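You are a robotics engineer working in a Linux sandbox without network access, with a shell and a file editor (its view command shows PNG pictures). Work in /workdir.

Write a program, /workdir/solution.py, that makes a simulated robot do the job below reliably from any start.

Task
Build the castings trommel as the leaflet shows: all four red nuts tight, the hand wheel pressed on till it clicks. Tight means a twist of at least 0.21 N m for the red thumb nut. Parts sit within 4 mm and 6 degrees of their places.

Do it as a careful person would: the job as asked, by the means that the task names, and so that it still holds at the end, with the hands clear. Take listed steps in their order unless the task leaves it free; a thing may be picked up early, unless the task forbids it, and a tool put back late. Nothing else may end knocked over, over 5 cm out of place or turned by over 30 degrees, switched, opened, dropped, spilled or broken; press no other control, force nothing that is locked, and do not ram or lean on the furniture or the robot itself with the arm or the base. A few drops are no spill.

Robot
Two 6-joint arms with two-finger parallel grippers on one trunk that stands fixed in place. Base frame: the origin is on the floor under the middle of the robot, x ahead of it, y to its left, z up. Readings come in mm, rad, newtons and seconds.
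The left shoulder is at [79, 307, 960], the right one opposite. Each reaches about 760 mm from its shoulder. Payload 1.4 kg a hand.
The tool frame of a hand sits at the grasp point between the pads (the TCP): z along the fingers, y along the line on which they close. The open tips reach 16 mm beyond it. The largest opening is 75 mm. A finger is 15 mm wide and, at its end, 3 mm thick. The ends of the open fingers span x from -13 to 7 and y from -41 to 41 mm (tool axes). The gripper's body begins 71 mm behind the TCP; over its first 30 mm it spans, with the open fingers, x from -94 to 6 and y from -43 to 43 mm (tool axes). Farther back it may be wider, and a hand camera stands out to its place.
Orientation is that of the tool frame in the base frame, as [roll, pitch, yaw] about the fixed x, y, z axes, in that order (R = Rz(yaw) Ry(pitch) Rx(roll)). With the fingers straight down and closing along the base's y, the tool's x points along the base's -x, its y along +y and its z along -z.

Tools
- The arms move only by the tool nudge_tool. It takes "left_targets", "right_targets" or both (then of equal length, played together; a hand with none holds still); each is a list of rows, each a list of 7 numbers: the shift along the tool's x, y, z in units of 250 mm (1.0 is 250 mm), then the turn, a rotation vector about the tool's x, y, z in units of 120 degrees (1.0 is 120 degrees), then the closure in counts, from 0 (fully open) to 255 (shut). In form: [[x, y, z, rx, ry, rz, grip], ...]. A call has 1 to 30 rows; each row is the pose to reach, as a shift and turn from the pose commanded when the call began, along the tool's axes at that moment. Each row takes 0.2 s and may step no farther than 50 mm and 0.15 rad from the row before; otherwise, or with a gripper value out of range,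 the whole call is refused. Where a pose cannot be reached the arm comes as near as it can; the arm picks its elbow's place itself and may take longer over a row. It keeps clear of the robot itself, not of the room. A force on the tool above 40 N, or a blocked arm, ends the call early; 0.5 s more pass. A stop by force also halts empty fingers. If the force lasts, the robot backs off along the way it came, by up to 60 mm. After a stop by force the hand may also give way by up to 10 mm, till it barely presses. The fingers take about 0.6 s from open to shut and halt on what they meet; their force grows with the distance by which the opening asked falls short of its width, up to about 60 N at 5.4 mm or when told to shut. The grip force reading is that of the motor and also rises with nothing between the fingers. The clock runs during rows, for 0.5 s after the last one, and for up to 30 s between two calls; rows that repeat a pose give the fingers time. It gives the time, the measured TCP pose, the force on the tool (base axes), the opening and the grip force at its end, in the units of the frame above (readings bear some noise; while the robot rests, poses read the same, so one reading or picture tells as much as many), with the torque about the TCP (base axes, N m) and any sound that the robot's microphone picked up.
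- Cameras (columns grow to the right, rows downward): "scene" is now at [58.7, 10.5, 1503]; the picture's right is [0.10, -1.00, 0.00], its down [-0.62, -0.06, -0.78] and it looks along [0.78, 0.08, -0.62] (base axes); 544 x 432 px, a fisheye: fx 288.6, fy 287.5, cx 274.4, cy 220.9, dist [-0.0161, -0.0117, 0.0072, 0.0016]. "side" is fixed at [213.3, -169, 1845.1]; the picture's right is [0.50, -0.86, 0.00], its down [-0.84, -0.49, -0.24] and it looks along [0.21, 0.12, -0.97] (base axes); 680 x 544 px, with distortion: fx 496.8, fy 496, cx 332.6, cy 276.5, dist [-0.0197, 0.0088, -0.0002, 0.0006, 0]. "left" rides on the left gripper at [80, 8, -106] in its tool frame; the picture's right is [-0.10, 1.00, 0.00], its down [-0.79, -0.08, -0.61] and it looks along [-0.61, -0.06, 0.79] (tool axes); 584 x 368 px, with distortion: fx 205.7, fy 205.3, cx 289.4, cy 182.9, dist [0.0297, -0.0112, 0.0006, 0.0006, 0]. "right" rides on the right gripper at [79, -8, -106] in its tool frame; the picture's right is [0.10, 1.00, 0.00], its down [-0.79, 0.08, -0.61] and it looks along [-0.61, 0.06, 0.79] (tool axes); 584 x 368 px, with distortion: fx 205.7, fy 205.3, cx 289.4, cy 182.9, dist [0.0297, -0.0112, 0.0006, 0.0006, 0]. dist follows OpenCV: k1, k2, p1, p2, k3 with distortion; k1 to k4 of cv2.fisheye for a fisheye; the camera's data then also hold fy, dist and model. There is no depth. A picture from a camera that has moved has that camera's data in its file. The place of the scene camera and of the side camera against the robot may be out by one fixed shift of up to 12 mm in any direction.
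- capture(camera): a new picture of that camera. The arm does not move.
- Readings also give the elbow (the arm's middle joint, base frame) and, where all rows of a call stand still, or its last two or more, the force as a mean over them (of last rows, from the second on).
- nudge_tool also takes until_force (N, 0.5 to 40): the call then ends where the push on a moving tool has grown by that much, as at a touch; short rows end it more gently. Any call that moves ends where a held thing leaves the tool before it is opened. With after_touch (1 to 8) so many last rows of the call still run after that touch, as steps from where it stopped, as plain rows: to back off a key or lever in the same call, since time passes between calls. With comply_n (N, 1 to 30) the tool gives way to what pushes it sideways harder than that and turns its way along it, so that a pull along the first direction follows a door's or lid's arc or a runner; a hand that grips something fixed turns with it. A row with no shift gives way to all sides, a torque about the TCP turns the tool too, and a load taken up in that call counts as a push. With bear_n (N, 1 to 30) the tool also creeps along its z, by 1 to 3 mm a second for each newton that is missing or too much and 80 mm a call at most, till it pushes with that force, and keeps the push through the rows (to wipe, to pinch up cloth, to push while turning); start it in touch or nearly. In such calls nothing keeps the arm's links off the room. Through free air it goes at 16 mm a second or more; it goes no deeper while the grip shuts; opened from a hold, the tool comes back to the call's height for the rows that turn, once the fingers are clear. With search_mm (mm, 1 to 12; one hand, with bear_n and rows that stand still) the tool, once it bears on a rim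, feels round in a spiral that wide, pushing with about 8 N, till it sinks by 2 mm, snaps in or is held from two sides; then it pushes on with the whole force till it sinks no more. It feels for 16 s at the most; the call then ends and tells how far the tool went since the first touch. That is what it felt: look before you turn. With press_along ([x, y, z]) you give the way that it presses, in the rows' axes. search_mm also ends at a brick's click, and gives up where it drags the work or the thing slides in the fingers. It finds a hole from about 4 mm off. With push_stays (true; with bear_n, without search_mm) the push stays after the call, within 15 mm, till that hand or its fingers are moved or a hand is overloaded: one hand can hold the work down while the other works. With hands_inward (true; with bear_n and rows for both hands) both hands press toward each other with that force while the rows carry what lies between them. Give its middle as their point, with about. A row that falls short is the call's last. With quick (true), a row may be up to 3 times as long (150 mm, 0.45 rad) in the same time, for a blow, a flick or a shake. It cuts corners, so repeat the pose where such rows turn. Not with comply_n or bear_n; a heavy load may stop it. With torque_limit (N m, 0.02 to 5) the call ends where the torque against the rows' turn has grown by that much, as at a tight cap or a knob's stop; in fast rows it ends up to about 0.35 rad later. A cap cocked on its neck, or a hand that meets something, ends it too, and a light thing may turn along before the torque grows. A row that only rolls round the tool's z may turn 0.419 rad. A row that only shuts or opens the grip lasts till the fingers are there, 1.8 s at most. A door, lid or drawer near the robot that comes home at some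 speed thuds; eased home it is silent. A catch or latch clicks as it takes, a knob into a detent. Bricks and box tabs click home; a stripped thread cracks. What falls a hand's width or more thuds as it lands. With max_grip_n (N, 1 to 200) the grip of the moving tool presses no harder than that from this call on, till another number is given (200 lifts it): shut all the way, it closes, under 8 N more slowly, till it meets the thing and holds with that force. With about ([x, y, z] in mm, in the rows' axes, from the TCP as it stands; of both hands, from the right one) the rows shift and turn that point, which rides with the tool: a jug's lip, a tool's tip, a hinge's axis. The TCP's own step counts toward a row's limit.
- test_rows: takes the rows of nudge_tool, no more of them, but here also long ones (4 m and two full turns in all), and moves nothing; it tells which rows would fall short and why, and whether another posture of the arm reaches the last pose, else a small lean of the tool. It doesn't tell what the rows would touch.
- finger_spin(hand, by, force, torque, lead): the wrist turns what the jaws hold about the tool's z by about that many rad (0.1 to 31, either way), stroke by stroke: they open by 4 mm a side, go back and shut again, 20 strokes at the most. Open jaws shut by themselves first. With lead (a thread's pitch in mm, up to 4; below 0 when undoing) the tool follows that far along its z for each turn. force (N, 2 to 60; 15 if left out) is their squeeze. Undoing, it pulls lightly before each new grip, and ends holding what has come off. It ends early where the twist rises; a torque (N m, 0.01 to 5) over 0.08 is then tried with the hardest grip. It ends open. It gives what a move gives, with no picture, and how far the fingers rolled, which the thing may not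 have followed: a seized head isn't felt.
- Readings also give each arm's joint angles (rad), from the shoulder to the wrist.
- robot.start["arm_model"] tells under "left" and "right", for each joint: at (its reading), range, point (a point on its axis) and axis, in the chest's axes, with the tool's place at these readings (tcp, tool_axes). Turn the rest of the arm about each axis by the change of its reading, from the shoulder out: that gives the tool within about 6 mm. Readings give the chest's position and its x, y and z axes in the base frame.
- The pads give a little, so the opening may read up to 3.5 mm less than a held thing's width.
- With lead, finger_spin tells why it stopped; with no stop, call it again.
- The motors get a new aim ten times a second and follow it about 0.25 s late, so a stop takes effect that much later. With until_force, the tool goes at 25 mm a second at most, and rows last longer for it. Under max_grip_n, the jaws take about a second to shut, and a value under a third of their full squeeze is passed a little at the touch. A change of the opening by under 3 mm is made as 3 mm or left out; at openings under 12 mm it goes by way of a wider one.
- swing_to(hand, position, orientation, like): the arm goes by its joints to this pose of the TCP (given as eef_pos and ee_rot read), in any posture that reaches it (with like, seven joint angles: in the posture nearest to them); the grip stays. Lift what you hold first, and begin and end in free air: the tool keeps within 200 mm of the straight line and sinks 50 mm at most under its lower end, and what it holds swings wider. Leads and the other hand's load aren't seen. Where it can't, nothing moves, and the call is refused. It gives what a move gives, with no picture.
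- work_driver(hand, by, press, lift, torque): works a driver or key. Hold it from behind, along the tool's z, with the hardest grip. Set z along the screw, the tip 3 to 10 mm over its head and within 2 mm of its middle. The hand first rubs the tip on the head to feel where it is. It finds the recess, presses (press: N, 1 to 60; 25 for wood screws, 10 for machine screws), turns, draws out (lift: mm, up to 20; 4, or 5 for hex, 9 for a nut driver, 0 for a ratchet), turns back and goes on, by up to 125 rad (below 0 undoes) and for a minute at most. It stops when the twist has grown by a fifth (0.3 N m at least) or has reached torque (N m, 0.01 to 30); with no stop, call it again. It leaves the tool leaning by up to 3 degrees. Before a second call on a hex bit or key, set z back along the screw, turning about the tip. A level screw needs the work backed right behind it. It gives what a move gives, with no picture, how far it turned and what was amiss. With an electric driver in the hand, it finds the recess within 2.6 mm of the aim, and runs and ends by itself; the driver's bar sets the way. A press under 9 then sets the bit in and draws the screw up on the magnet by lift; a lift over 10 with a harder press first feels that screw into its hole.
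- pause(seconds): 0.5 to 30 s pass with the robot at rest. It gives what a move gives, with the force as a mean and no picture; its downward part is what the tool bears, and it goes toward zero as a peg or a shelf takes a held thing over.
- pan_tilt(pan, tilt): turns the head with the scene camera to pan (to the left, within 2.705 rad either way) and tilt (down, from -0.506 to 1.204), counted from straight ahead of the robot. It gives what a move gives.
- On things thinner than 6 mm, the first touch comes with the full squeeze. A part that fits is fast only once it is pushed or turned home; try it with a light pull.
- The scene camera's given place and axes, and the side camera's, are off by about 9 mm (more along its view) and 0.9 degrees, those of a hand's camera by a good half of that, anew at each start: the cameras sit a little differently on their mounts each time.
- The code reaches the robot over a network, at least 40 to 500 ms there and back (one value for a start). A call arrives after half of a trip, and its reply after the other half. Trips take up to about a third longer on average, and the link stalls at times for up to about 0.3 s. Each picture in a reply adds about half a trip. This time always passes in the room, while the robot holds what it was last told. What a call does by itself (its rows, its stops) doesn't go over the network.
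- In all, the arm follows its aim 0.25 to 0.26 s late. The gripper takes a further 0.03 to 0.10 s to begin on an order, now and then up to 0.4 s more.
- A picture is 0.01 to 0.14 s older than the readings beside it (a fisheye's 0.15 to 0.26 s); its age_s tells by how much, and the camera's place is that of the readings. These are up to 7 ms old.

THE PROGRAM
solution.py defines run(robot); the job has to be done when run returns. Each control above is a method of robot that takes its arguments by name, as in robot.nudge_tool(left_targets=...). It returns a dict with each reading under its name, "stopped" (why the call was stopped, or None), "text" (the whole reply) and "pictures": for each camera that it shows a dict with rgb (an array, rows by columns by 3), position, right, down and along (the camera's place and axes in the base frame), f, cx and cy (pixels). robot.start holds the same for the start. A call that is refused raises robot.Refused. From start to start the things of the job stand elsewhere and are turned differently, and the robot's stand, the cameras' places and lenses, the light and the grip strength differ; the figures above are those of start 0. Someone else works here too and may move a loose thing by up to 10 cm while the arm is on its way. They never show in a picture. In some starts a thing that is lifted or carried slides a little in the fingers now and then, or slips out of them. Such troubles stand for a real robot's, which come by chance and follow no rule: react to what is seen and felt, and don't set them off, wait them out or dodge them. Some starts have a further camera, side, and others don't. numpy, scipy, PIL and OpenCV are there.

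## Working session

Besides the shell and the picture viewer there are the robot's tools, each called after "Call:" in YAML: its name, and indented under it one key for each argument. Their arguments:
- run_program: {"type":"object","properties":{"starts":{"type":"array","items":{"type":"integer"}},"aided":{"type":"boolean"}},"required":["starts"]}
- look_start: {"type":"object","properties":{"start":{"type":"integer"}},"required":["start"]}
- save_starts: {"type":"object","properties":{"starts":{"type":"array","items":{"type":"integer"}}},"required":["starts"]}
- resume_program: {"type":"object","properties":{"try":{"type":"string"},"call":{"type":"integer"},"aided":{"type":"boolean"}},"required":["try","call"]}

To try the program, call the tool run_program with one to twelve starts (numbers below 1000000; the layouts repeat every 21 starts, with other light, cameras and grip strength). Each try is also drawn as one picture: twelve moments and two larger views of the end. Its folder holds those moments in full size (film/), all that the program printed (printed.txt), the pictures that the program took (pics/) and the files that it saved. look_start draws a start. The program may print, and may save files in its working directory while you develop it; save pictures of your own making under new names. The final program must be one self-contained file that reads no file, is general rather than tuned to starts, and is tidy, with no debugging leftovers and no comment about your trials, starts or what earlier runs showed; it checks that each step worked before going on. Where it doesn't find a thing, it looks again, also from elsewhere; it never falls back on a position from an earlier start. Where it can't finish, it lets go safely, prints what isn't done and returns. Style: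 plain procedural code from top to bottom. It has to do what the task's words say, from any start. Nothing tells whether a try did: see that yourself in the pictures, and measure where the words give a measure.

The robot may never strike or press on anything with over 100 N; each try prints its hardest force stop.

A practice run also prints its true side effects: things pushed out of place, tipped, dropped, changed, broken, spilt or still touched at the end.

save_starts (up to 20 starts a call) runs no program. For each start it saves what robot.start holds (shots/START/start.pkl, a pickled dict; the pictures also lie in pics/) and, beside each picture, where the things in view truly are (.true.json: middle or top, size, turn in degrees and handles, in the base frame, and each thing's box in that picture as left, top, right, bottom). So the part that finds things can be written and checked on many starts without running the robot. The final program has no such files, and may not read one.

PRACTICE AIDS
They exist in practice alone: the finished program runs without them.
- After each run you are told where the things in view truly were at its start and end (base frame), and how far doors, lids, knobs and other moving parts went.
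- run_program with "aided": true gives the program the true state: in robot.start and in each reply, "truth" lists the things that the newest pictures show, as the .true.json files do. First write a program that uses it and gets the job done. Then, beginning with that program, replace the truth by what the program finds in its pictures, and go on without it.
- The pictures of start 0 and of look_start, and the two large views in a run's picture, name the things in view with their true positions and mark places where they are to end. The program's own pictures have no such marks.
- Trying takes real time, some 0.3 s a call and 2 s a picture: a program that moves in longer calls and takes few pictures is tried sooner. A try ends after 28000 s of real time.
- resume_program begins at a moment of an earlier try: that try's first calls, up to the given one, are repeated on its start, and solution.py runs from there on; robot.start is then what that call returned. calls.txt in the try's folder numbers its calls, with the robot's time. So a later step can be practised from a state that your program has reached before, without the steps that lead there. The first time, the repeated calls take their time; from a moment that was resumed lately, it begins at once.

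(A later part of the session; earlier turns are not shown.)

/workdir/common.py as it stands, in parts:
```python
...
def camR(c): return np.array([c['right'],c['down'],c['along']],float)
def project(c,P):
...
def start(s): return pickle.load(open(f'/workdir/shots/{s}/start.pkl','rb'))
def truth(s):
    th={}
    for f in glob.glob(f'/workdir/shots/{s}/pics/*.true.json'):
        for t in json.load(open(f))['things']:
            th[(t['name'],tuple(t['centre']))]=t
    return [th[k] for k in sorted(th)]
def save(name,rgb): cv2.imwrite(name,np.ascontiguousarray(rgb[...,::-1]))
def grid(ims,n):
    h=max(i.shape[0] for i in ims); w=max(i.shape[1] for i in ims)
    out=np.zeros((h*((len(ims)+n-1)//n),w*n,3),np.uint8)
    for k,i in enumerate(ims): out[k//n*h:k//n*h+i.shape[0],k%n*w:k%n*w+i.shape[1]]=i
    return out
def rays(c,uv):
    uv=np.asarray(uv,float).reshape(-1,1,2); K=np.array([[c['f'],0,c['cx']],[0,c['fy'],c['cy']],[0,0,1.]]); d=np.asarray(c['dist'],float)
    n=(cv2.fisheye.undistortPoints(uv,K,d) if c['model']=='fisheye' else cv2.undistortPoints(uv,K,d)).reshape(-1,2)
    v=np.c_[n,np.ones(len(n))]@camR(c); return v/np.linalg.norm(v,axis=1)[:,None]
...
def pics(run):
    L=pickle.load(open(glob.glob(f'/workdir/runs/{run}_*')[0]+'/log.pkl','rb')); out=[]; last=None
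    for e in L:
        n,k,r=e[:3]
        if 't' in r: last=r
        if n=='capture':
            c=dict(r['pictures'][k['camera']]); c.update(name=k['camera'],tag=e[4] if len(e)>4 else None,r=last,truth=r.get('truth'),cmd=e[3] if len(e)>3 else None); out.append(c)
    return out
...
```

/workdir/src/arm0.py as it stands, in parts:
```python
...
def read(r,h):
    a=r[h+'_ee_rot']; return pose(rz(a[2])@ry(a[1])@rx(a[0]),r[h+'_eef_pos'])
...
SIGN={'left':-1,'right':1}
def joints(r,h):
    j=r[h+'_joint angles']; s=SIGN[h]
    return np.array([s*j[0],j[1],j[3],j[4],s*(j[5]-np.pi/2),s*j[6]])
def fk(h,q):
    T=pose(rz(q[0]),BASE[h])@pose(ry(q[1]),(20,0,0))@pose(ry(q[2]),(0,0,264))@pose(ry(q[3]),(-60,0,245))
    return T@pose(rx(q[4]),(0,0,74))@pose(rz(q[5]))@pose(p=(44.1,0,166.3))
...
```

View /workdir/tmp/a.png

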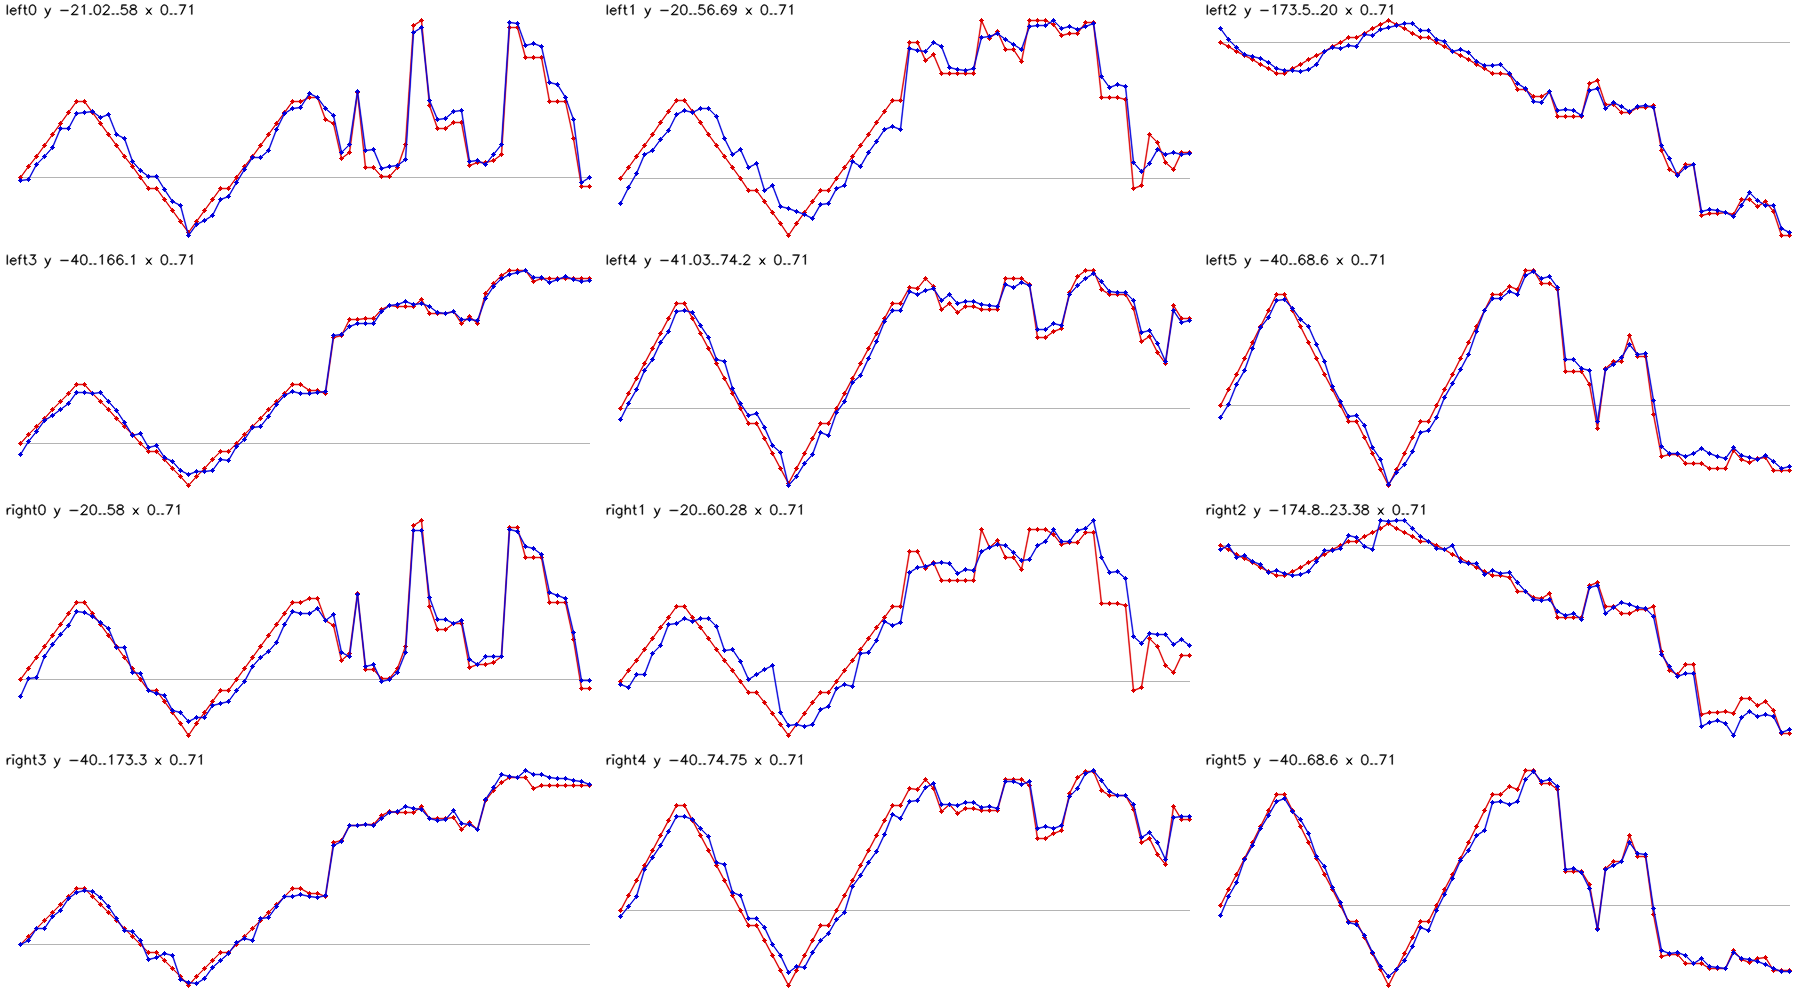

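View /workdir/tmp/b.png

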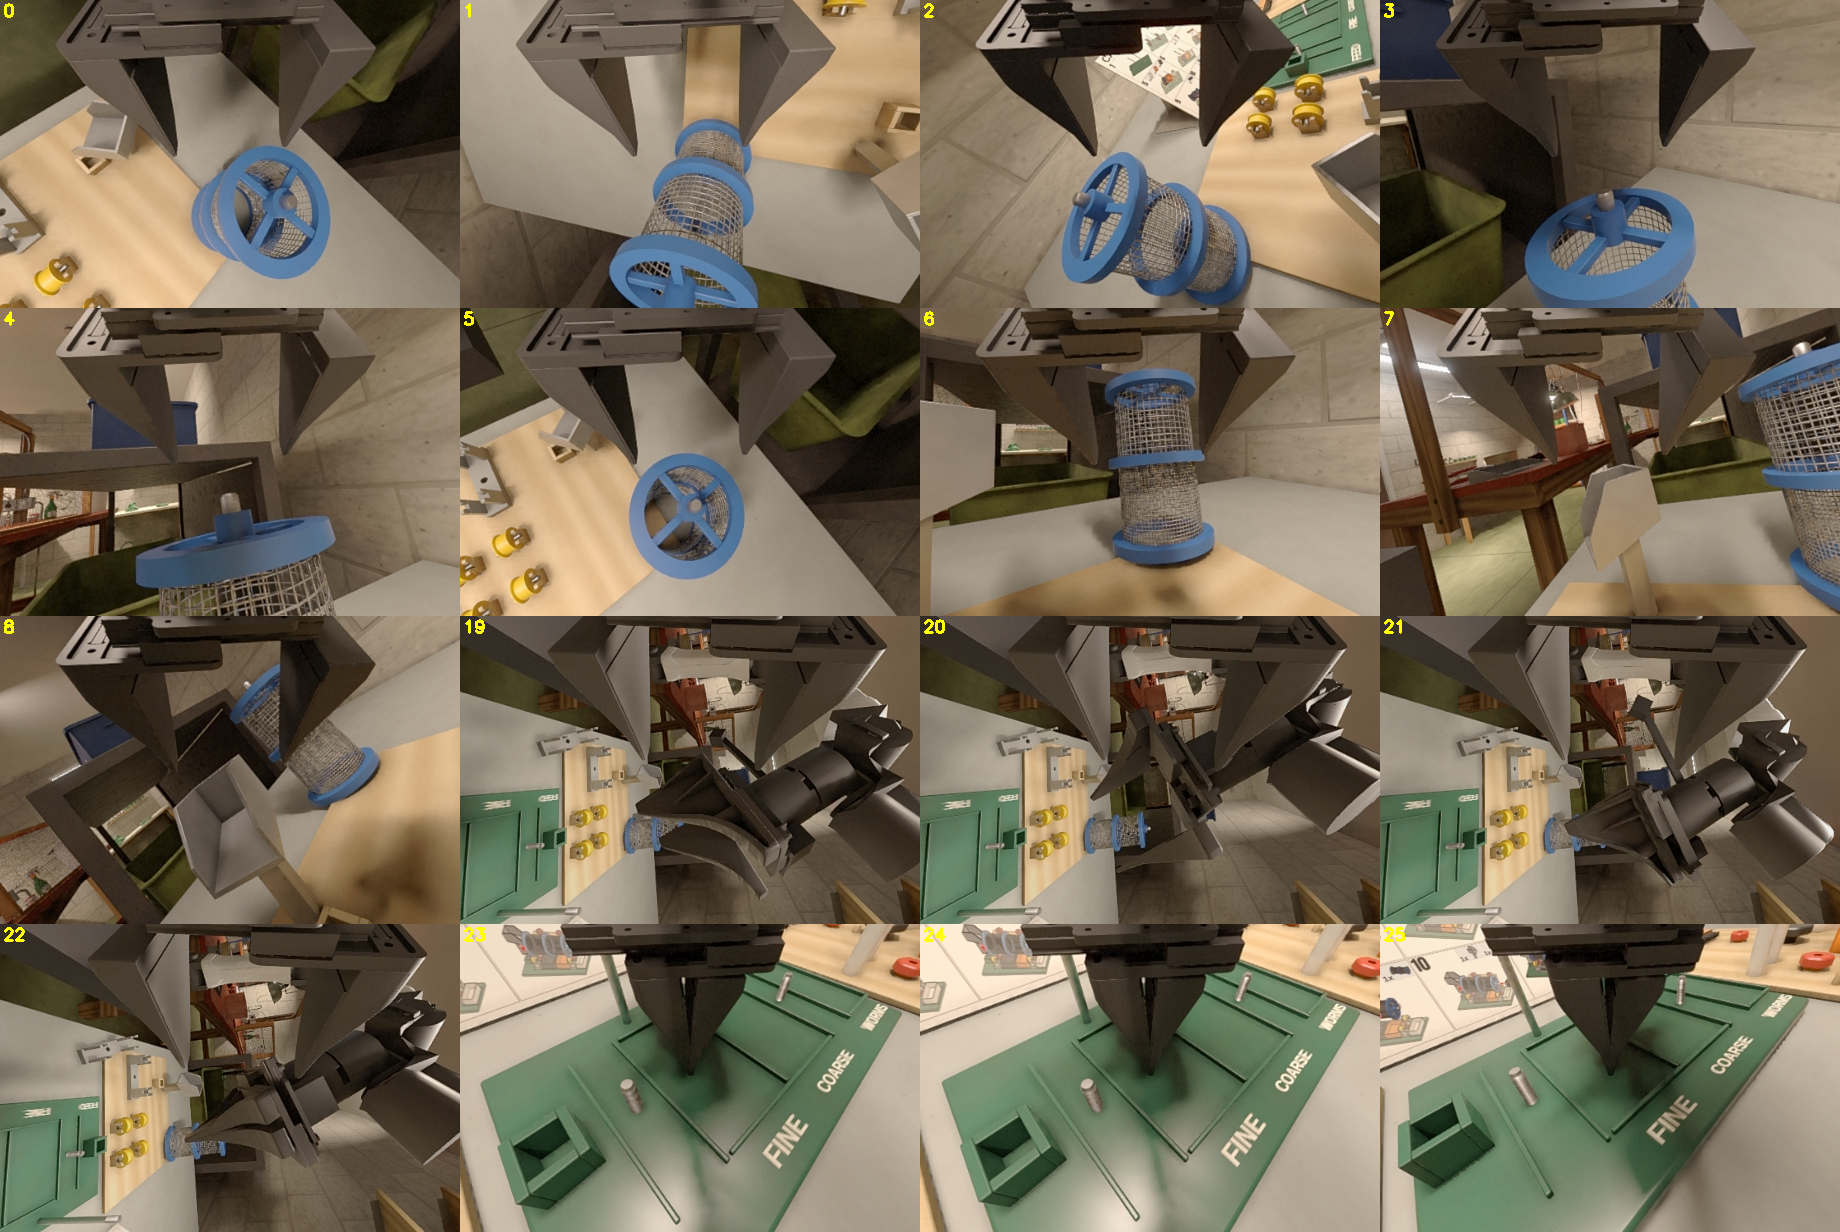

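```bash
cd /workdir
cat > src/a_geom.py <<'EOF'
"""Builds the castings trommel in the order of its leaflet.

Every part has a small solid model.  The models are matched to the edges in the pictures, which gives the
places of the parts and the errors of the arms.  Lengths are in mm, poses are 4 x 4 matrices.
"""
import cv2
import numpy as np
from scipy.spatial import cKDTree
from scipy.spatial.transform import Rotation

PI = np.pi
DEG = PI / 180
X, Y, Z = np.eye(3)


# ---------------------------------------------------------------- poses

def rotv(v):
    return cv2.Rodrigues(np.asarray(v, float).reshape(3, 1))[0]


def logr(R):
    return Rotation.from_matrix(R[:3, :3]).as_rotvec()


def pose(R=np.eye(3), p=(0, 0, 0)):
    T = np.eye(4)
    T[:3, :3], T[:3, 3] = R[:3, :3], p
    return T


def at(x=0.0, y=0.0, z=0.0):
    return np.array([[1, 0, 0, x], [0, 1, 0, y], [0, 0, 1, z], [0, 0, 0, 1.0]])


def rx(a):
    c, s = np.cos(a), np.sin(a)
    return np.array([[1, 0, 0, 0], [0, c, -s, 0], [0, s, c, 0], [0, 0, 0, 1]])


def ry(a):
    c, s = np.cos(a), np.sin(a)
    return np.array([[c, 0, s, 0], [0, 1, 0, 0], [-s, 0, c, 0], [0, 0, 0, 1]])


def rz(a):
    c, s = np.cos(a), np.sin(a)
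    return np.array([[c, -s, 0, 0], [s, c, 0, 0], [0, 0, 1, 0], [0, 0, 0, 1]])


def inv(T):
    return pose(T[:3, :3].T, -T[:3, :3].T @ T[:3, 3])


def apply(T, points):
    return np.asarray(points, float) @ T[:3, :3].T + T[:3, 3]


def norm(v):
    return np.linalg.norm(v, axis=-1)


def unit(v):
    v = np.asarray(v, float)
    return v / (norm(v)[..., None] + 1e-12)


def angle(a, b):
    return np.arccos(np.clip(unit(a) @ unit(b), -1, 1))


def wrap(a, period=2 * PI):
    return (a + period / 2) % period - period / 2


def yaw_of(T):
    return np.arctan2(T[1, 0], T[0, 0])


def twist(d, centre):
    """The motion that shifts by d[:3] and turns by d[3:] about the centre."""
    R = rotv(d[3:])
    return pose(R, centre - R @ centre + d[:3])


def twist_of(M, centre):
    return np.r_[apply(M, centre) - centre, logr(M)]


def recentre(old, new):
    """The matrix that takes a small twist about one point to the same twist about another."""
    A = np.eye(6)
    A[:3, 3:] = np.cross(np.eye(3), np.asarray(old) - new)
    return A


def between(A, B, s):
    return twist(s * twist_of(B @ inv(A), A[:3, 3]), A[:3, 3]) @ A


def spread(*sigmas):
    """A covariance from three lengths and three angles in degrees."""
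    return np.diag((np.array(sigmas, float) * [1, 1, 1, DEG, DEG, DEG]) ** 2)


def turned(C, T):
    A = np.kron(np.eye(2), T[:3, :3])
    return A @ C @ A.T


# ---------------------------------------------------------------- solids

def loft(low, high):
    """The convex solid between two polygons: its face planes and its edges with their two face normals."""
    low, high = np.array(low, float), np.array(high, float)
    middle = (low.mean(0) + high.mean(0)) / 2
    low2, high2 = np.roll(low, -1, 0), np.roll(high, -1, 0)
    normals = unit(np.r_[np.cross(high2 - low, high - low2), [np.cross(low, low2).sum(0), np.cross(high, high2).sum(0)]])
    anchors = np.r_[low, [low[0], high[0]]]
    normals *= np.sign(((anchors - middle) * normals).sum(1))[:, None]
    sides = normals[:-2]
    edges = np.r_[np.stack([low, low2, sides, 0 * sides + normals[-2]], 1),
                  np.stack([high, high2, sides, 0 * sides + normals[-1]], 1),
                  np.stack([low, high, sides, np.roll(sides, 1, 0)], 1)]
    return np.c_[normals, (normals * anchors).sum(1)], edges


def prism(outline, z0, z1, T=np.eye(4), top=None):
    top = outline if top is None else top
    return loft(apply(T, [(x, y, z0) for x, y in outline]), apply(T, [(x, y, z1) for x, y in top]))


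def box(x0, x1, y0, y1, z0, z1, T=np.eye(4)):
    return prism([(x0, y0), (x1, y0), (x1, y1), (x0, y1)], z0, z1, T)


def circle(r, n):
    return [(r * np.cos(a), r * np.sin(a)) for a in np.arange(n) * 2 * PI / n]


def rod(r, z0, z1, T=np.eye(4)):
    return prism(circle(r, 16 if r < 7 else 28 if r < 35 else 64), z0, z1, T)


def inside(shape, points):
    within = np.maximum.reduceat(points @ shape['planes'][:, :3].T - shape['planes'][:, 3], shape['first'], 1) < 0
    return (within[:, 0::2] & ~within[:, 1::2]).any(1)


def make_shape(pieces, step=2.5):
    """A shape from pieces (paint, solid) or (paint, solid, hollow), with points along its edges."""
    nothing = (np.array([[0, 0, 1, -1e4], [0, 0, -1, -1e4]]), np.zeros((0, 4, 3)))
    solids = [s for piece in pieces for s in (piece[1], piece[2] if len(piece) > 2 else nothing)]
    shape = dict(planes=np.concatenate([s[0] for s in solids]), paint=np.array([PAINTS[p[0]] for p in pieces]),
                 first=np.cumsum([0] + [len(s[0]) for s in solids[:-1]]))
    edges = np.concatenate([s[1] for s in solids])
    sharp = (edges[:, 2] * edges[:, 3]).sum(1) < 0.68
    keep = sharp | np.concatenate([np.full(len(s[1]), k % 2 == 0) for k, s in enumerate(solids)])
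    edges, sharp = edges[keep], sharp[keep]
    counts = np.ceil(norm(edges[:, 1] - edges[:, 0]) / step - 0.03).astype(int).clip(1)
    index = np.repeat(np.arange(len(edges)), counts)
    share = np.concatenate([(np.arange(n) + 0.5) / n for n in counts])[:, None]
    a, b, n1, n2 = edges[index].transpose(1, 0, 2)
    points, along = a + share * (b - a), unit(b - a)
    filled = sum(inside(shape, points + 0.4 * (np.cos(t) * n1 + np.sin(t) * np.cross(along, n1))).astype(int)
                 for t in (np.arange(12) + 0.5) * PI / 6)
    real = np.where(sharp[index], filled % 6 != 0, filled <= 6)
    shape.update(points=points[real], along=along[real], n1=n1[real], n2=n2[real], sharp=sharp[index][real])
    shape['centre'] = (points.min(0) + points.max(0)) / 2
    shape['radius'] = norm(points - shape['centre']).max() + step
    return shape


def cast(things, origin, rays):
    """For each ray the distance to the first thing that it meets, that thing's number and its paint."""
    depth, owner, paint = np.full(len(rays), 1e5), np.full(len(rays), -1), np.full((len(rays), 3), np.nan)
    for k, thing in enumerate(things):
        shape, T = thing['shape'], thing['T']
        to = apply(T, shape['centre']) - origin
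        near = np.flatnonzero(to @ to - np.maximum(rays @ to, 0) ** 2 < shape['radius'] ** 2)
        if not len(near):
            continue
        normals = shape['planes'][:, :3]
        slope = (rays[near] @ T[:3, :3] @ normals.T + 1e-12).astype(np.float32)
        t = (shape['planes'][:, 3] - normals @ apply(inv(T), origin)).astype(np.float32) / slope
        enter = np.maximum.reduceat(np.where(slope < 0, t, -1e6), shape['first'], 1)
        leave = np.minimum.reduceat(np.where(slope > 0, t, 1e6), shape['first'], 1)
        hit = enter[:, 0::2]
        hit = np.where((enter[:, 1::2] < hit + 0.01) & (hit < leave[:, 1::2]), leave[:, 1::2] + 0.01, hit)
        hit = np.where((hit < leave[:, 0::2]) & (hit > 0), hit, 1e6)
        first = hit.min(1) < depth[near]
        near = near[first]
        depth[near], owner[near], paint[near] = hit.min(1)[first], k, shape['paint'][hit.argmin(1)[first]]
    return depth, owner, paint

EOF
cat > tmp/t.py <<'EOF'
import sys; sys.path.insert(0,'/workdir')
from common import *
# mean top view of the bed over all side pictures, aligned by homography
acc=[];ref=None
for s in [0,1,3,4,5,6,9,10,11,14,15,8,21,22,24,25,26,27,29,30,35]:
    st=start(s); c=st['pictures']['side']; b=[t for t in truth(s) if 'bed' in t['name']][0]
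    a=np.radians(b['yaw']); xs=np.arange(-175,175,1/3); ys=np.arange(115,-115,-1/3); Xg,Yg=np.meshgrid(xs,ys)
    P=np.stack([b['centre'][0]+np.cos(a)*Xg-np.sin(a)*Yg,b['centre'][1]+np.sin(a)*Xg+np.cos(a)*Yg,0*Xg+750],-1)
    uv=project(c,P).reshape(Xg.shape+(2,)).astype(np.float32); acc.append(cv2.remap(c['rgb'],uv[...,0],uv[...,1],cv2.INTER_CUBIC))
P=pics('004')+pics('005')
exec(open('src/arm0.py').read())
for h in SIGN:
    o=[];o2=[]
    for c in P:
        if c['name']!=h: continue
        C=pose(camR(c).T,c['position'])
        for T,oo in ((read(c['r'],h),o),(fk(h,joints(c['r'],h)),o2)):
            M=inv(T)@C; oo.append(np.r_[M[:3,3],1000*logr(M[:3,:3])])
    for oo in (o,o2): print(h,np.median(oo,0),1.48*np.median(np.abs(oo-np.median(oo,0)),0))
def z(c,x,y,w,h,s):
    im=c['rgb'][::-1,::-1][y:y+h,x:x+w]; return (255*(cv2.resize(im,None,fx=s,fy=s,interpolation=cv2.INTER_CUBIC)/255.)**0.65).astype(np.uint8)
save('tmp/a.png',grid([z(P[8],200,210,225,160,4),z(P[13],130,208,300,160,3),z(P[14],260,208,225,160,4),z(P[40],110,208,370,160,2.43)],2))
EOF
python3 tmp/t.py
```

```text
left [  79.474    7.935 -105.938 -496.597 -547.318 1601.1  ] [0.276 0.384 0.228 0.716 0.91  0.705]
left [  79.379    7.892 -105.802 -496.514 -547.049 1600.929] [0.296 0.544 0.224 1.357 1.311 0.955]
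right [  79.443   -7.759 -106.802 -534.037 -484.003 1415.1  ] [0.507 0.488 0.306 0.695 0.742 0.798]
right [  79.482   -7.813 -106.854 -534.204 -483.721 1415.535] [0.342 0.378 0.461 0.925 1.201 0.923]
```

View /workdir/tmp/a.png

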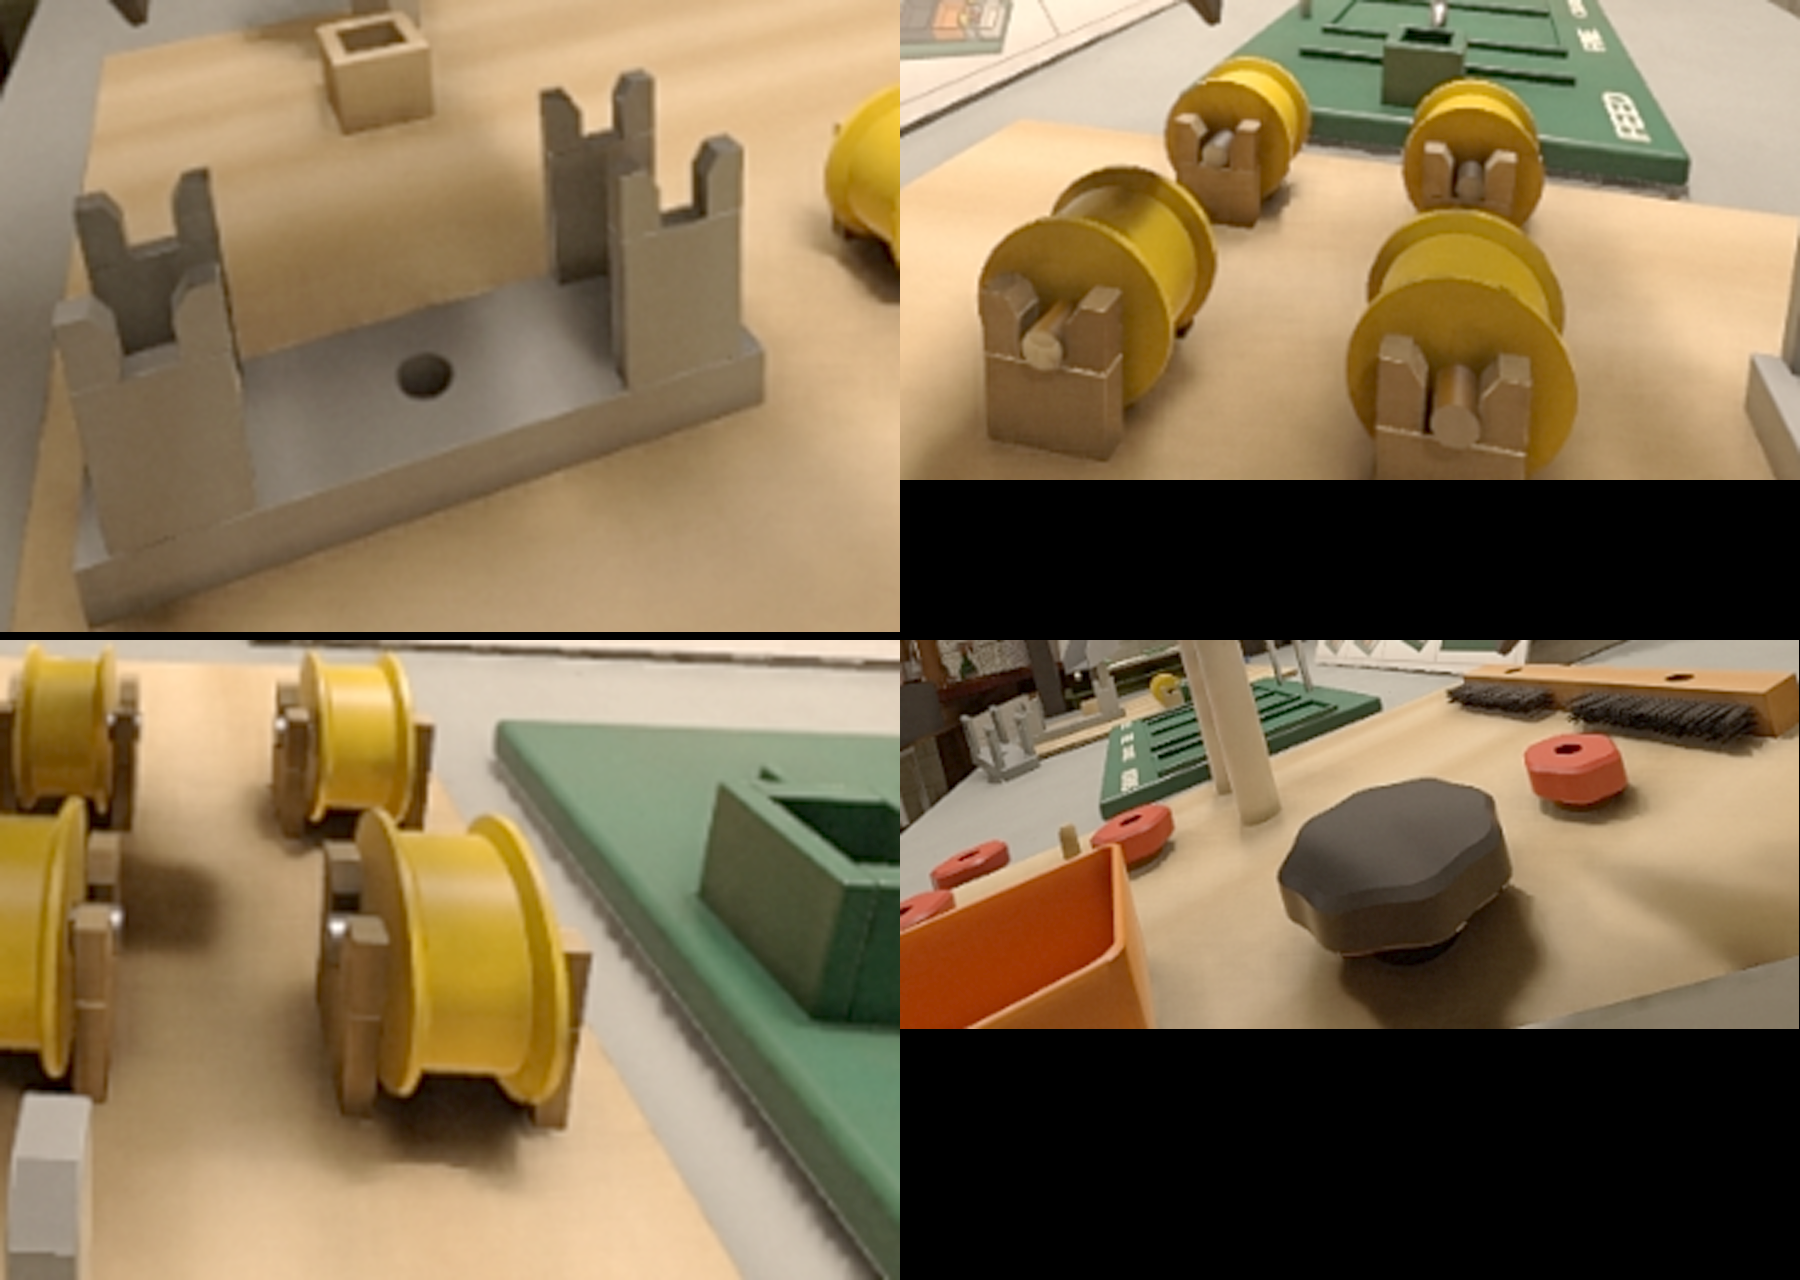

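```bash
cd /workdir; cat > src/c_see.py <<'EOF'

# ---------------------------------------------------------------- matching models to a picture

def make_view(picture, name):
    rgb = picture['rgb'].astype(np.float32)
    U, _, Vt = np.linalg.svd(np.array([picture['right'], picture['down'], picture['along']]).T)
    given = pose(U @ Vt, picture['position'])
    return dict(name=name, rgb=cv2.GaussianBlur(rgb, (0, 0), 0.55), given=given, T=given, slopes={},
                focal=np.array([picture['f'], picture.get('fy', picture['f'])]), middle=np.array([picture['cx'], picture['cy']]),
                dist=np.array(picture.get('dist', np.zeros(5)), float), fisheye=picture.get('model') == 'fisheye')


def pixels(view, points):
    q, k = (np.asarray(points) - view['T'][:3, 3]) @ view['T'][:3, :3], view['dist']
    if view['fisheye']:
        r = norm(q[..., :2]) + 1e-9
        t = np.arctan2(r, q[..., 2])
        xy = q[..., :2] * (t * (1 + t ** 2 * (k[0] + t ** 2 * (k[1] + t ** 2 * (k[2] + t ** 2 * k[3])))) / r)[..., None]
    else:
        a, b = np.moveaxis(q[..., :2] / np.maximum(q[..., 2:], 0.1), -1, 0)
        r2 = np.minimum(a * a + b * b, 3.5)
        s = 1 + r2 * (k[0] + r2 * (k[1] + r2 * k[4])) + np.clip(2 * k[2] * b + 2 * k[3] * a, -0.1, 0.1)
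        xy = np.stack([a * s + k[3] * r2, b * s + k[2] * r2], -1)
    return xy * view['focal'] + view['middle']


def in_picture(view, uv, border=4):
    return ((uv > border) & (uv < np.array(view['rgb'].shape[1::-1]) - 1 - border)).all(-1)


def sample(image, uv):
    uv = uv.astype(np.float32)
    return cv2.remap(image, uv[..., 0], uv[..., 1], cv2.INTER_LINEAR, borderMode=cv2.BORDER_REPLICATE)


def tones(rgb):
    """Log brightness, log red over green and log green over blue: a colour cast only shifts these."""
    return np.log(rgb + 10) @ np.array([[1 / 3, 1, 0], [1 / 3, -1, 1], [1 / 3, 0, -1]], np.float32)


def outline(view, thing, scene, most=400):
    """The thing's edge points that show in the view, their normals there and the step in colour due at each."""
    shape, T, eye = thing['shape'], thing['T'], view['T'][:3, 3]
    to_eye = apply(inv(T), eye) - shape['points']
    front1, front2 = (to_eye * shape['n1']).sum(1) > 0, (to_eye * shape['n2']).sum(1) > 0
    index = np.flatnonzero(shape['sharp'] | (front1 != front2))
    index = index[in_picture(view, pixels(view, apply(T, shape['points'][index])))]
    index = np.sort(np.random.default_rng(0).permutation(index)[:2 * most])
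    points, along = apply(T, shape['points'][index]), shape['along'][index] @ T[:3, :3].T
    distance, rays = norm(points - eye), unit(points - eye)
    across = np.cross(rays, along)
    length = norm(across)
    shown = (cast(scene, eye, rays)[0] > distance - 0.8) & (length > 0.2)
    index, points, along, distance, rays, across = (a[shown] for a in (index, points, along, distance, rays, unit(across)))
    uv = pixels(view, points)
    tangent = pixels(view, points + 0.1 * along) - uv
    normal = unit(tangent)[:, ::-1] * [1, -1]
    normal *= np.sign((normal * (pixels(view, points + 0.1 * across) - uv)).sum(1))[:, None]
    side = 1.3 * across / view['focal'][0]
    _, owner, paint = cast(scene, eye, np.r_[rays + side, rays - side])
    step = np.nan_to_num(paint[:len(uv)] - paint[len(uv):])
    step[:, 0] = np.sign(step[:, 0]) * np.clip(np.abs(step[:, 0]) - 0.55, 0, 0.6) * (norm(step[:, 1:]) < 0.6)
    step[norm(step) < 0.17] = 0
    masked = np.array([bool(t.get('mask')) and t is not thing for t in scene] + [False])[owner].reshape(2, -1).any(0)
    weight = np.clip(10 * norm(tangent), 0.1, 1) * np.where(step.any(1), 1, 0.6)
    found = dict(index=index, points=points, uv=uv, normal=normal, step=step, weight=weight)
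    return {key: value[~masked] for key, value in found.items()}


def edge_worth(seen, step):
    """From 0 to 1, how well a step in tones that is seen matches the step that is due."""
    size = np.sqrt(seen[..., 0] ** 2 + 1.5 * (seen[..., 1] ** 2 + seen[..., 2] ** 2))
    due = (step * step).sum(-1)
    match = np.clip(2.2 * (seen * step).sum(-1) / (due + 1e-6), 0, 1)
    return size ** 2 / (size ** 2 + 0.07 ** 2) * np.where(due > 0, 0.15 + 0.85 * match, 0.8)


def shifts(view, points, centre):
    """How each point moves in the picture with a small twist of its thing."""
    slope = np.stack([pixels(view, points + 0.05 * e) - pixels(view, points - 0.05 * e) for e in np.eye(3)], -1) * 10
    return np.concatenate([slope, np.cross((points - centre)[:, None], slope)], -1)


def coarse_worth(view, uv, normal, step, blur):
    if blur not in view['slopes']:
        image = cv2.GaussianBlur(tones(view['rgb']), (0, 0), blur)
        view['slopes'][blur] = [cv2.Sobel(image, -1, a, 1 - a) * (blur + 0.5) / 4 for a in (1, 0)]
    du, dv = (sample(image, uv) for image in view['slopes'][blur])
    normal = normal.astype(np.float32)
    return edge_worth(du * normal[..., :1] + dv * normal[..., 1:], 1.4 * step.astype(np.float32))


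def guesses(view, edge, centre, C, count):
    """Likely twists within the covariance C, by trying many and narrowing in on the best few."""
    rng = np.random.default_rng(0)
    some = rng.choice(len(edge['uv']), min(len(edge['uv']), 160), replace=False, p=edge['weight'] / edge['weight'].sum())
    points, normal, step = edge['points'][some], edge['normal'][some], edge['step'][some]
    J, root = shifts(view, points, centre), np.linalg.cholesky(C + 1e-12 * np.eye(6))
    moves = J.reshape(-1, 6) @ root / np.sqrt(len(some))
    gain, axes = np.linalg.eigh(moves.T @ moves)
    reach = np.sqrt(gain.sum())
    if reach < 2.0:
        return [np.zeros(6)]
    tries = rng.normal(size=(int(np.clip(120 * reach, 300, 2000)), 6)) * 1.2
    for blur in (4.0, 2.5, 1.5, 1.0)[0 if reach > 14 else 1 if reach > 6 else 2:]:
        d = tries @ root.T
        moved = (points - centre) @ Rotation.from_rotvec(d[:, 3:]).as_matrix().transpose(0, 2, 1) + (centre + d[:, :3])[:, None]
        score = coarse_worth(view, pixels(view, moved), normal, step, blur).mean(1) - 0.003 * (tries ** 2).sum(1)
        best = []
        for _ in range(count + 3):
            best.append(tries[score.argmax()])
            score[((tries - best[-1]) @ axes) ** 2 @ gain < (1.5 * blur) ** 2] -= 1
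        around = rng.normal(size=(70, 1, 6)) / np.sqrt(2 + gain / (0.5 * blur) ** 2) @ axes.T
        tries = np.r_[best, (around + best).reshape(-1, 6)]
    return list(np.array(best[:count]) @ root.T)


def edge_offsets(view, edge, reach):
    """Along each normal: the places of the picture's edges, and their worth."""
    s = np.arange(-reach - 1, reach + 1.1, 0.5)
    line = edge['uv'][:, None] + s[:, None] * edge['normal'][:, None]
    beside = edge['normal'][:, None, ::-1] * [1, -1]
    rgb = sum(sample(view['rgb'], line + k * beside) for k in (-1, 0, 1)) / 3
    tone, plain = tones(rgb), (rgb / 16) ** 1.6
    worth = edge_worth(tone[:, 6:] - tone[:, :-6], edge['step'][:, None])
    size = norm(plain[:, 4:-1] - plain[:, 1:-4]) if False else norm(plain[:, 3:-1] - plain[:, 1:-3])
    before, here, after = size[:, :-2], size[:, 1:-1], size[:, 2:]
    peak = (here >= before) & (here > after)
    return s[3:-3] + np.clip(0.25 * (after - before) / (2 * here - before - after + 1e-6), -0.3, 0.3), worth * peak


def settle(view, group, scene, centre, C, d, most):
    """Moves the group from the twist d onto the nearest edges."""
    prior = np.linalg.inv(C + 1e-12 * np.eye(6))
    rest = [t for t in scene if not any(t is g for g in group)]
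    for widths in ((2.2, 1.7, 1.3, 1.0), (1.1, 0.8, 0.6, 0.6, 0.6)):
        M = twist(d, centre)
        moved = [dict(t, T=M @ t['T']) for t in group]
        edge = joined([outline(view, t, rest + moved, most) for t in moved])
        if len(edge['uv']) < 8:
            return dict(d=d, centre=centre, info=np.zeros((6, 6)), pull=np.zeros(6), score=0.0, count=0.0, edge=None)
        J = (shifts(view, edge['points'], centre + d[:3]) * edge['normal'][..., None]).sum(1)
        places, worth = edge_offsets(view, edge, 3 * widths[0] // 1 + 1)
        d0 = d
        for width in widths:
            miss = places - (J @ (d - d0))[:, None]
            w = worth * np.exp(-0.5 * (miss / width) ** 2)
            total = w.sum(1)
            miss = (w * miss).sum(1) / (total + 1e-9)
            weight = edge['weight'] * total / (total + 0.25) * np.minimum(1, 120 / edge['weight'].sum()) / max(width, 0.8) ** 2
            info = J.T @ (J * weight[:, None])
            pull = J.T @ (weight * miss) + info @ d
            d = np.linalg.solve(info + prior, pull)
    edge.update(miss=miss, fit=w.max(1), used=weight, J=J)
    return dict(d=d, centre=centre, info=info, pull=pull, edge=edge, count=edge['weight'].sum(),
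                score=edge['fit'] @ edge['weight'] / (edge['weight'].sum() + 3))


def joined(edges):
    return dict({key: np.concatenate([e[key] for e in edges]) for key in edges[0]},
                member=np.concatenate([np.full(len(e['uv']), k) for k, e in enumerate(edges)]))


def match(view, group, scene, centre, C, count=3, most=400):
    """The twist about the centre, within the covariance C, that lays a rigid group of things best on the picture."""
    edge = joined([outline(view, t, scene, most) for t in group])
    starts = guesses(view, edge, centre, C, count) if len(edge['uv']) >= 8 else [np.zeros(6)]
    fits = [settle(view, group, scene, centre, C, d, most) for d in starts]
    return max(fits, key=lambda f: f['score'] - 0.002 * f['d'] @ np.linalg.solve(C + 1e-12 * np.eye(6), f['d']))

EOF
sed -i 's/norm(plain\[:, 4:-1\] - plain\[:, 1:-4\]) if False else //' src/c_see.py
cat > dev.py <<'EOF'
# offline helpers that need the solution's vision code; exec after the sources
import time
def overlay(view,group,scene,s=3,crop=None,pad=12,gamma=0.7,size=None):
    E=[outline(view,t,scene,3000) for t in group]; uv=np.concatenate([e['uv'] for e in E])
    H,W=view['rgb'].shape[:2]
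    if crop is None: crop=(0,0,W,H) if not len(uv) else (max(0,int(uv[:,0].min())-pad),max(0,int(uv[:,1].min())-pad),min(W,int(uv[:,0].max())+pad),min(H,int(uv[:,1].max())+pad))
    x0,y0,x1,y1=crop
    if size: s=min(size[0]/(x1-x0),size[1]/(y1-y0))
    im=cv2.resize(view['rgb'][y0:y1,x0:x1],None,fx=s,fy=s,interpolation=cv2.INTER_CUBIC).clip(0,255); im=(255*(im/255)**gamma).astype(np.uint8)
    for e in E:
        for p,st in zip(e['uv'],e['step']):
            c=((p-[x0,y0]+0.5)*s-0.5)*16; cv2.circle(im,(int(c[0]),int(c[1])),12 if s>1.6 else 4,(0,255,255) if st.any() else (255,0,255),-1,cv2.LINE_AA,4)
    return np.ascontiguousarray(im[::-1,::-1] if view['name'] in('left','right') else im)
EOF
cat > tmp/t.py <<'EOF'
import sys; sys.path.insert(0,'/workdir')
from common import *
exec(open('src/a_geom.py').read()+open('src/c_see.py').read()+open('dev.py').read())
P=pics('004')+pics('005')
def tone(i,x,y): return tones(P[i]['rgb'][::-1,::-1][110+y-1:110+y+2,110+x-1:110+x+2].mean((0,1)))
for n,a in dict(table=(4,135,200),table2=(35,100,100),wood=(4,20,150),wood2=(35,260,200),green=(4,160,130),green2=(28,200,150),yellow=(11,183,102),grey=(7,178,180),grey2=(8,250,160),red=(35,280,135),orange=(47,100,160),black=(45,280,190),white=(49,150,220),post=(42,210,150),brush=(35,165,160),bristle=(36,120,190),wheel=(39,150,180),hopper=(16,210,150)).items(): print(n,tone(*a),end='; ')
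PAINTS=dict(table=(0,0,0),green=(-0.6,-0.55,0.1),wood=(0,.13,.2),steel=(0,0,0))
bed=dict(shape=make_shape([('green',box(-152,152,-92,92,0,10))],5),T=at(439,70,740)@rz(-91*DEG))
table=dict(shape=make_shape([('table',box(-2000,2000,-2000,2000,-20,0))],2000),T=at(0,0,740))
xs=np.arange(-170,170,1/4); ys=np.arange(110,-110,-1/4); Xg,Yg=np.meshgrid(xs,ys); ims=[];tops=[]
for i in (0,2,4,27,28,29):
    v=make_view(P[i],P[i]['name']); t=time.time(); c=v['T'][:3,3]*0.5+0.5*bed['T'][:3,3]
    f=match(v,[bed],[bed,table],c,spread(8,8,8,3,3,3)); print(i,f['score'],f['d'][:3],f['d'][3:]/DEG,time.time()-t)
    v['T']=inv(twist(f['d'],c))@v['T']; ims.append(overlay(v,[bed],[bed,table],size=(440,290)))
    tops.append(sample(v['rgb'],pixels(v,apply(bed['T'],np.stack([Xg,Yg,0*Xg+12],-1)))))
im=(255*(tops[0]/255)**0.7).astype(np.uint8)
for x in range(-160,161,20): cv2.putText(im,str(x),((x+170)*4-12,12),0,0.4,(255,255,0)); im[::6,(x+170)*4]=255
for y in range(-100,101,20): cv2.putText(im,str(y),(0,(110-y)*4),0,0.4,(255,255,0)); im[(110-y)*4,::6]=255
g=grid(ims[::2],1); out=np.zeros((880,1360+440,3),np.uint8); out[:,:1360]=im; out[:g.shape[0],1360:1360+g.shape[1]]=g
save('tmp/a.png',out)
EOF
python3 tmp/t.py
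```

```text
table [5.05 0.1  0.14]; table2 [5.07 0.07 0.14]; wood [5.1  0.26 0.4 ]; wood2 [5.12 0.24 0.37]; green [ 3.85 -0.4   0.46]; green2 [ 4.34 -0.34  0.35]; yellow [5.15 0.22 0.83]; grey [5.08 0.11 0.12]; grey2 [4.41 0.2  0.37]; red [4.65 0.91 0.33]; orange [4.54 0.56 0.53]; black [3.88 0.13 0.19]; white [4.34 0.12 0.28]; post [4.74 0.2  0.25]; brush [4.95 0.38 0.55]; bristle [2.8  0.23 0.14]; wheel [3.73 0.17 0.22]; hopper [4.84 0.15 0.2 ]; 0 0.8716558550250858 [ 1.68 -4.54 -4.74] [-1.38 -3.48 -0.81] 0.13913941383361816
2 0.8121709110391023 [-2.5  -6.79 -0.82] [-2.75 -3.87 -1.41] 0.08156299591064453
4 0.8194260694732978 [ 2.54 -1.81 -3.6 ] [-0.69 -3.29 -0.9 ] 0.07101893424987793
27 0.8332702193824407 [-4.74  3.39 10.55] [ 2.69 -0.48  0.42] 0.07371187210083008
28 0.8502842800496742 [5.16 6.01 9.61] [ 2.19 -0.07  0.53] 0.06235671043395996
29 0.5926309290986608 [-3.24  8.07  9.39] [2.82 2.14 0.6 ] 0.07853960990905762
```

View /workdir/tmp/a.png

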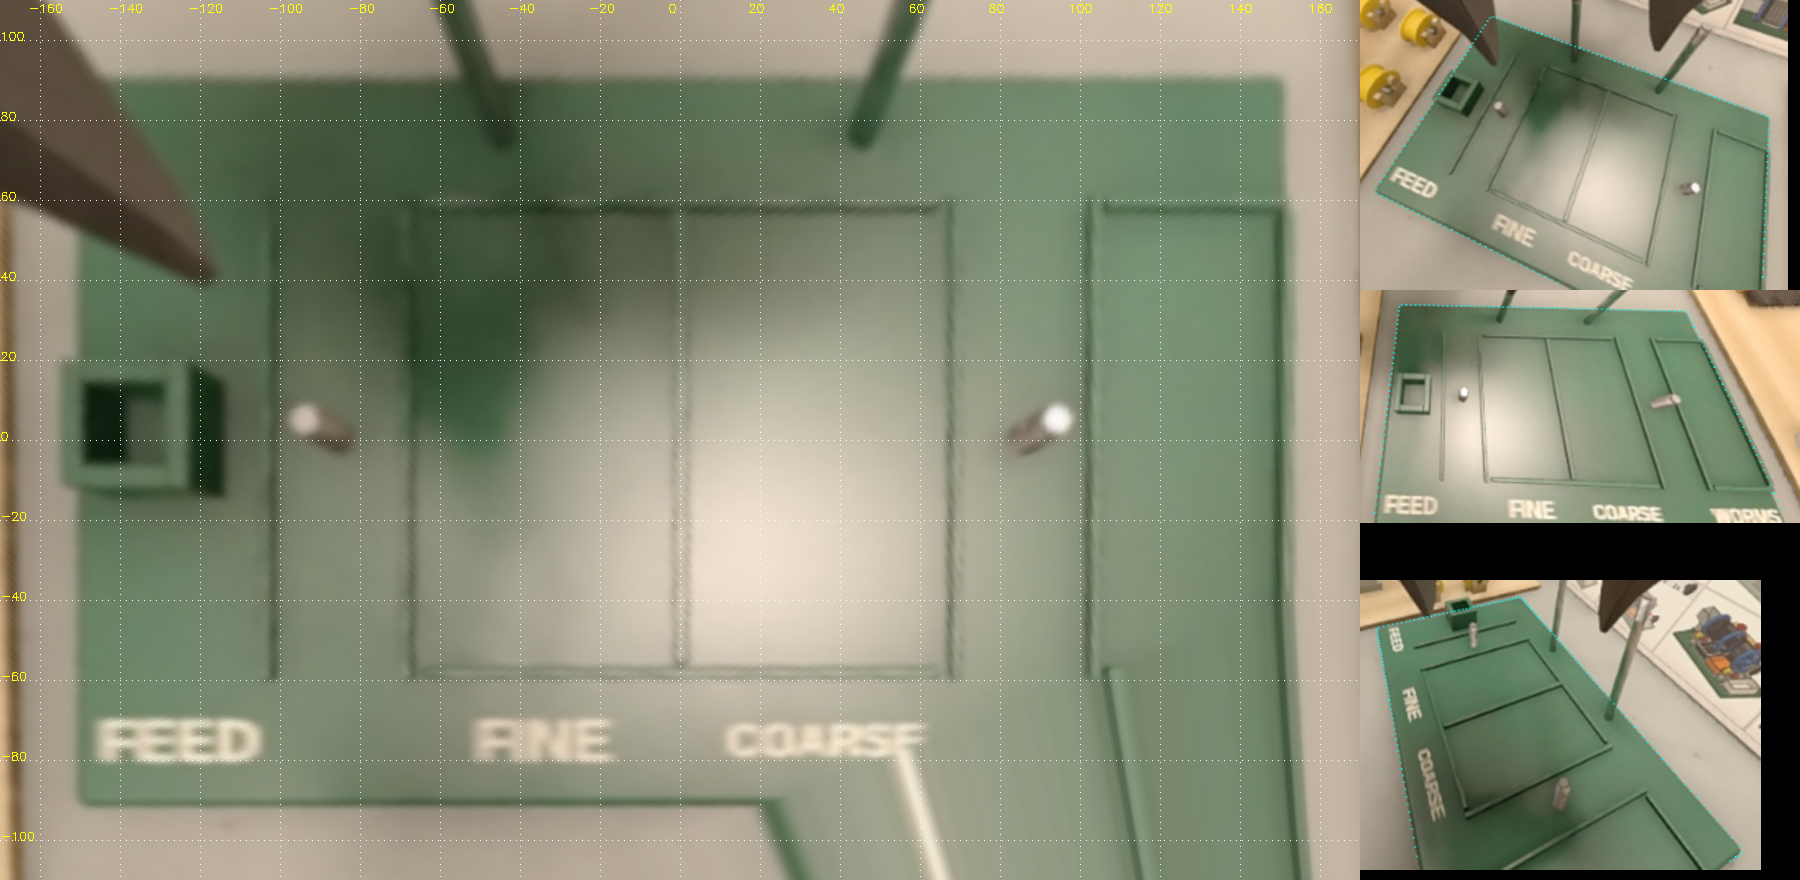

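```bash
cd /workdir; cat > tmp/t.py <<'EOF'
import sys; sys.path.insert(0,'/workdir')
from common import *
exec(open('src/a_geom.py').read()+open('src/c_see.py').read()+open('dev.py').read())
P=[c for c in pics('005') if c['tag']=='finger']
print([(c['name'],c['r'][c['name']+'_width']) for c in P])
MOUNT={'left':pose(rotv([-.4966,-.5472,1.601]),[79.5,7.85,-105.9]),'right':pose(rotv([-.534,-.484,1.4153]),[79.5,-7.8,-106.9])}
ims=[]
ys=np.arange(-80,80,1/4); zs=np.arange(-80,25,1/4); Yg,Zg=np.meshgrid(ys,zs)
for c in [P[0],P[4],P[6],P[1],P[5],P[7]]:
    v=make_view(c,c['name']); v['T']=MOUNT[c['name']]
    im=sample(v['rgb'],pixels(v,np.stack([0*Yg+6,Yg,Zg],-1))); im=(255*(im/200).clip(0,1)**0.55).astype(np.uint8)
    for x in range(-60,61,20): cv2.putText(im,str(x),((x+80)*4-12,12),0,0.4,(255,255,0)); im[::6,(x+80)*4]=255
    for y in range(-60,21,20): cv2.putText(im,str(y),(0,(80+y)*4),0,0.4,(255,255,0)); im[(80+y)*4,::6]=255
    ims.append(im)
save('tmp/a.png',grid(ims,3))
EOF
python3 tmp/t.py
```

```text
[('left', 75.0), ('right', 75.0), ('left', 50.0), ('right', 50.0), ('left', 25.0), ('right', 25.0), ('left', 0.0), ('right', 0.0), ('left', 75.0), ('right', 74.6)]
```

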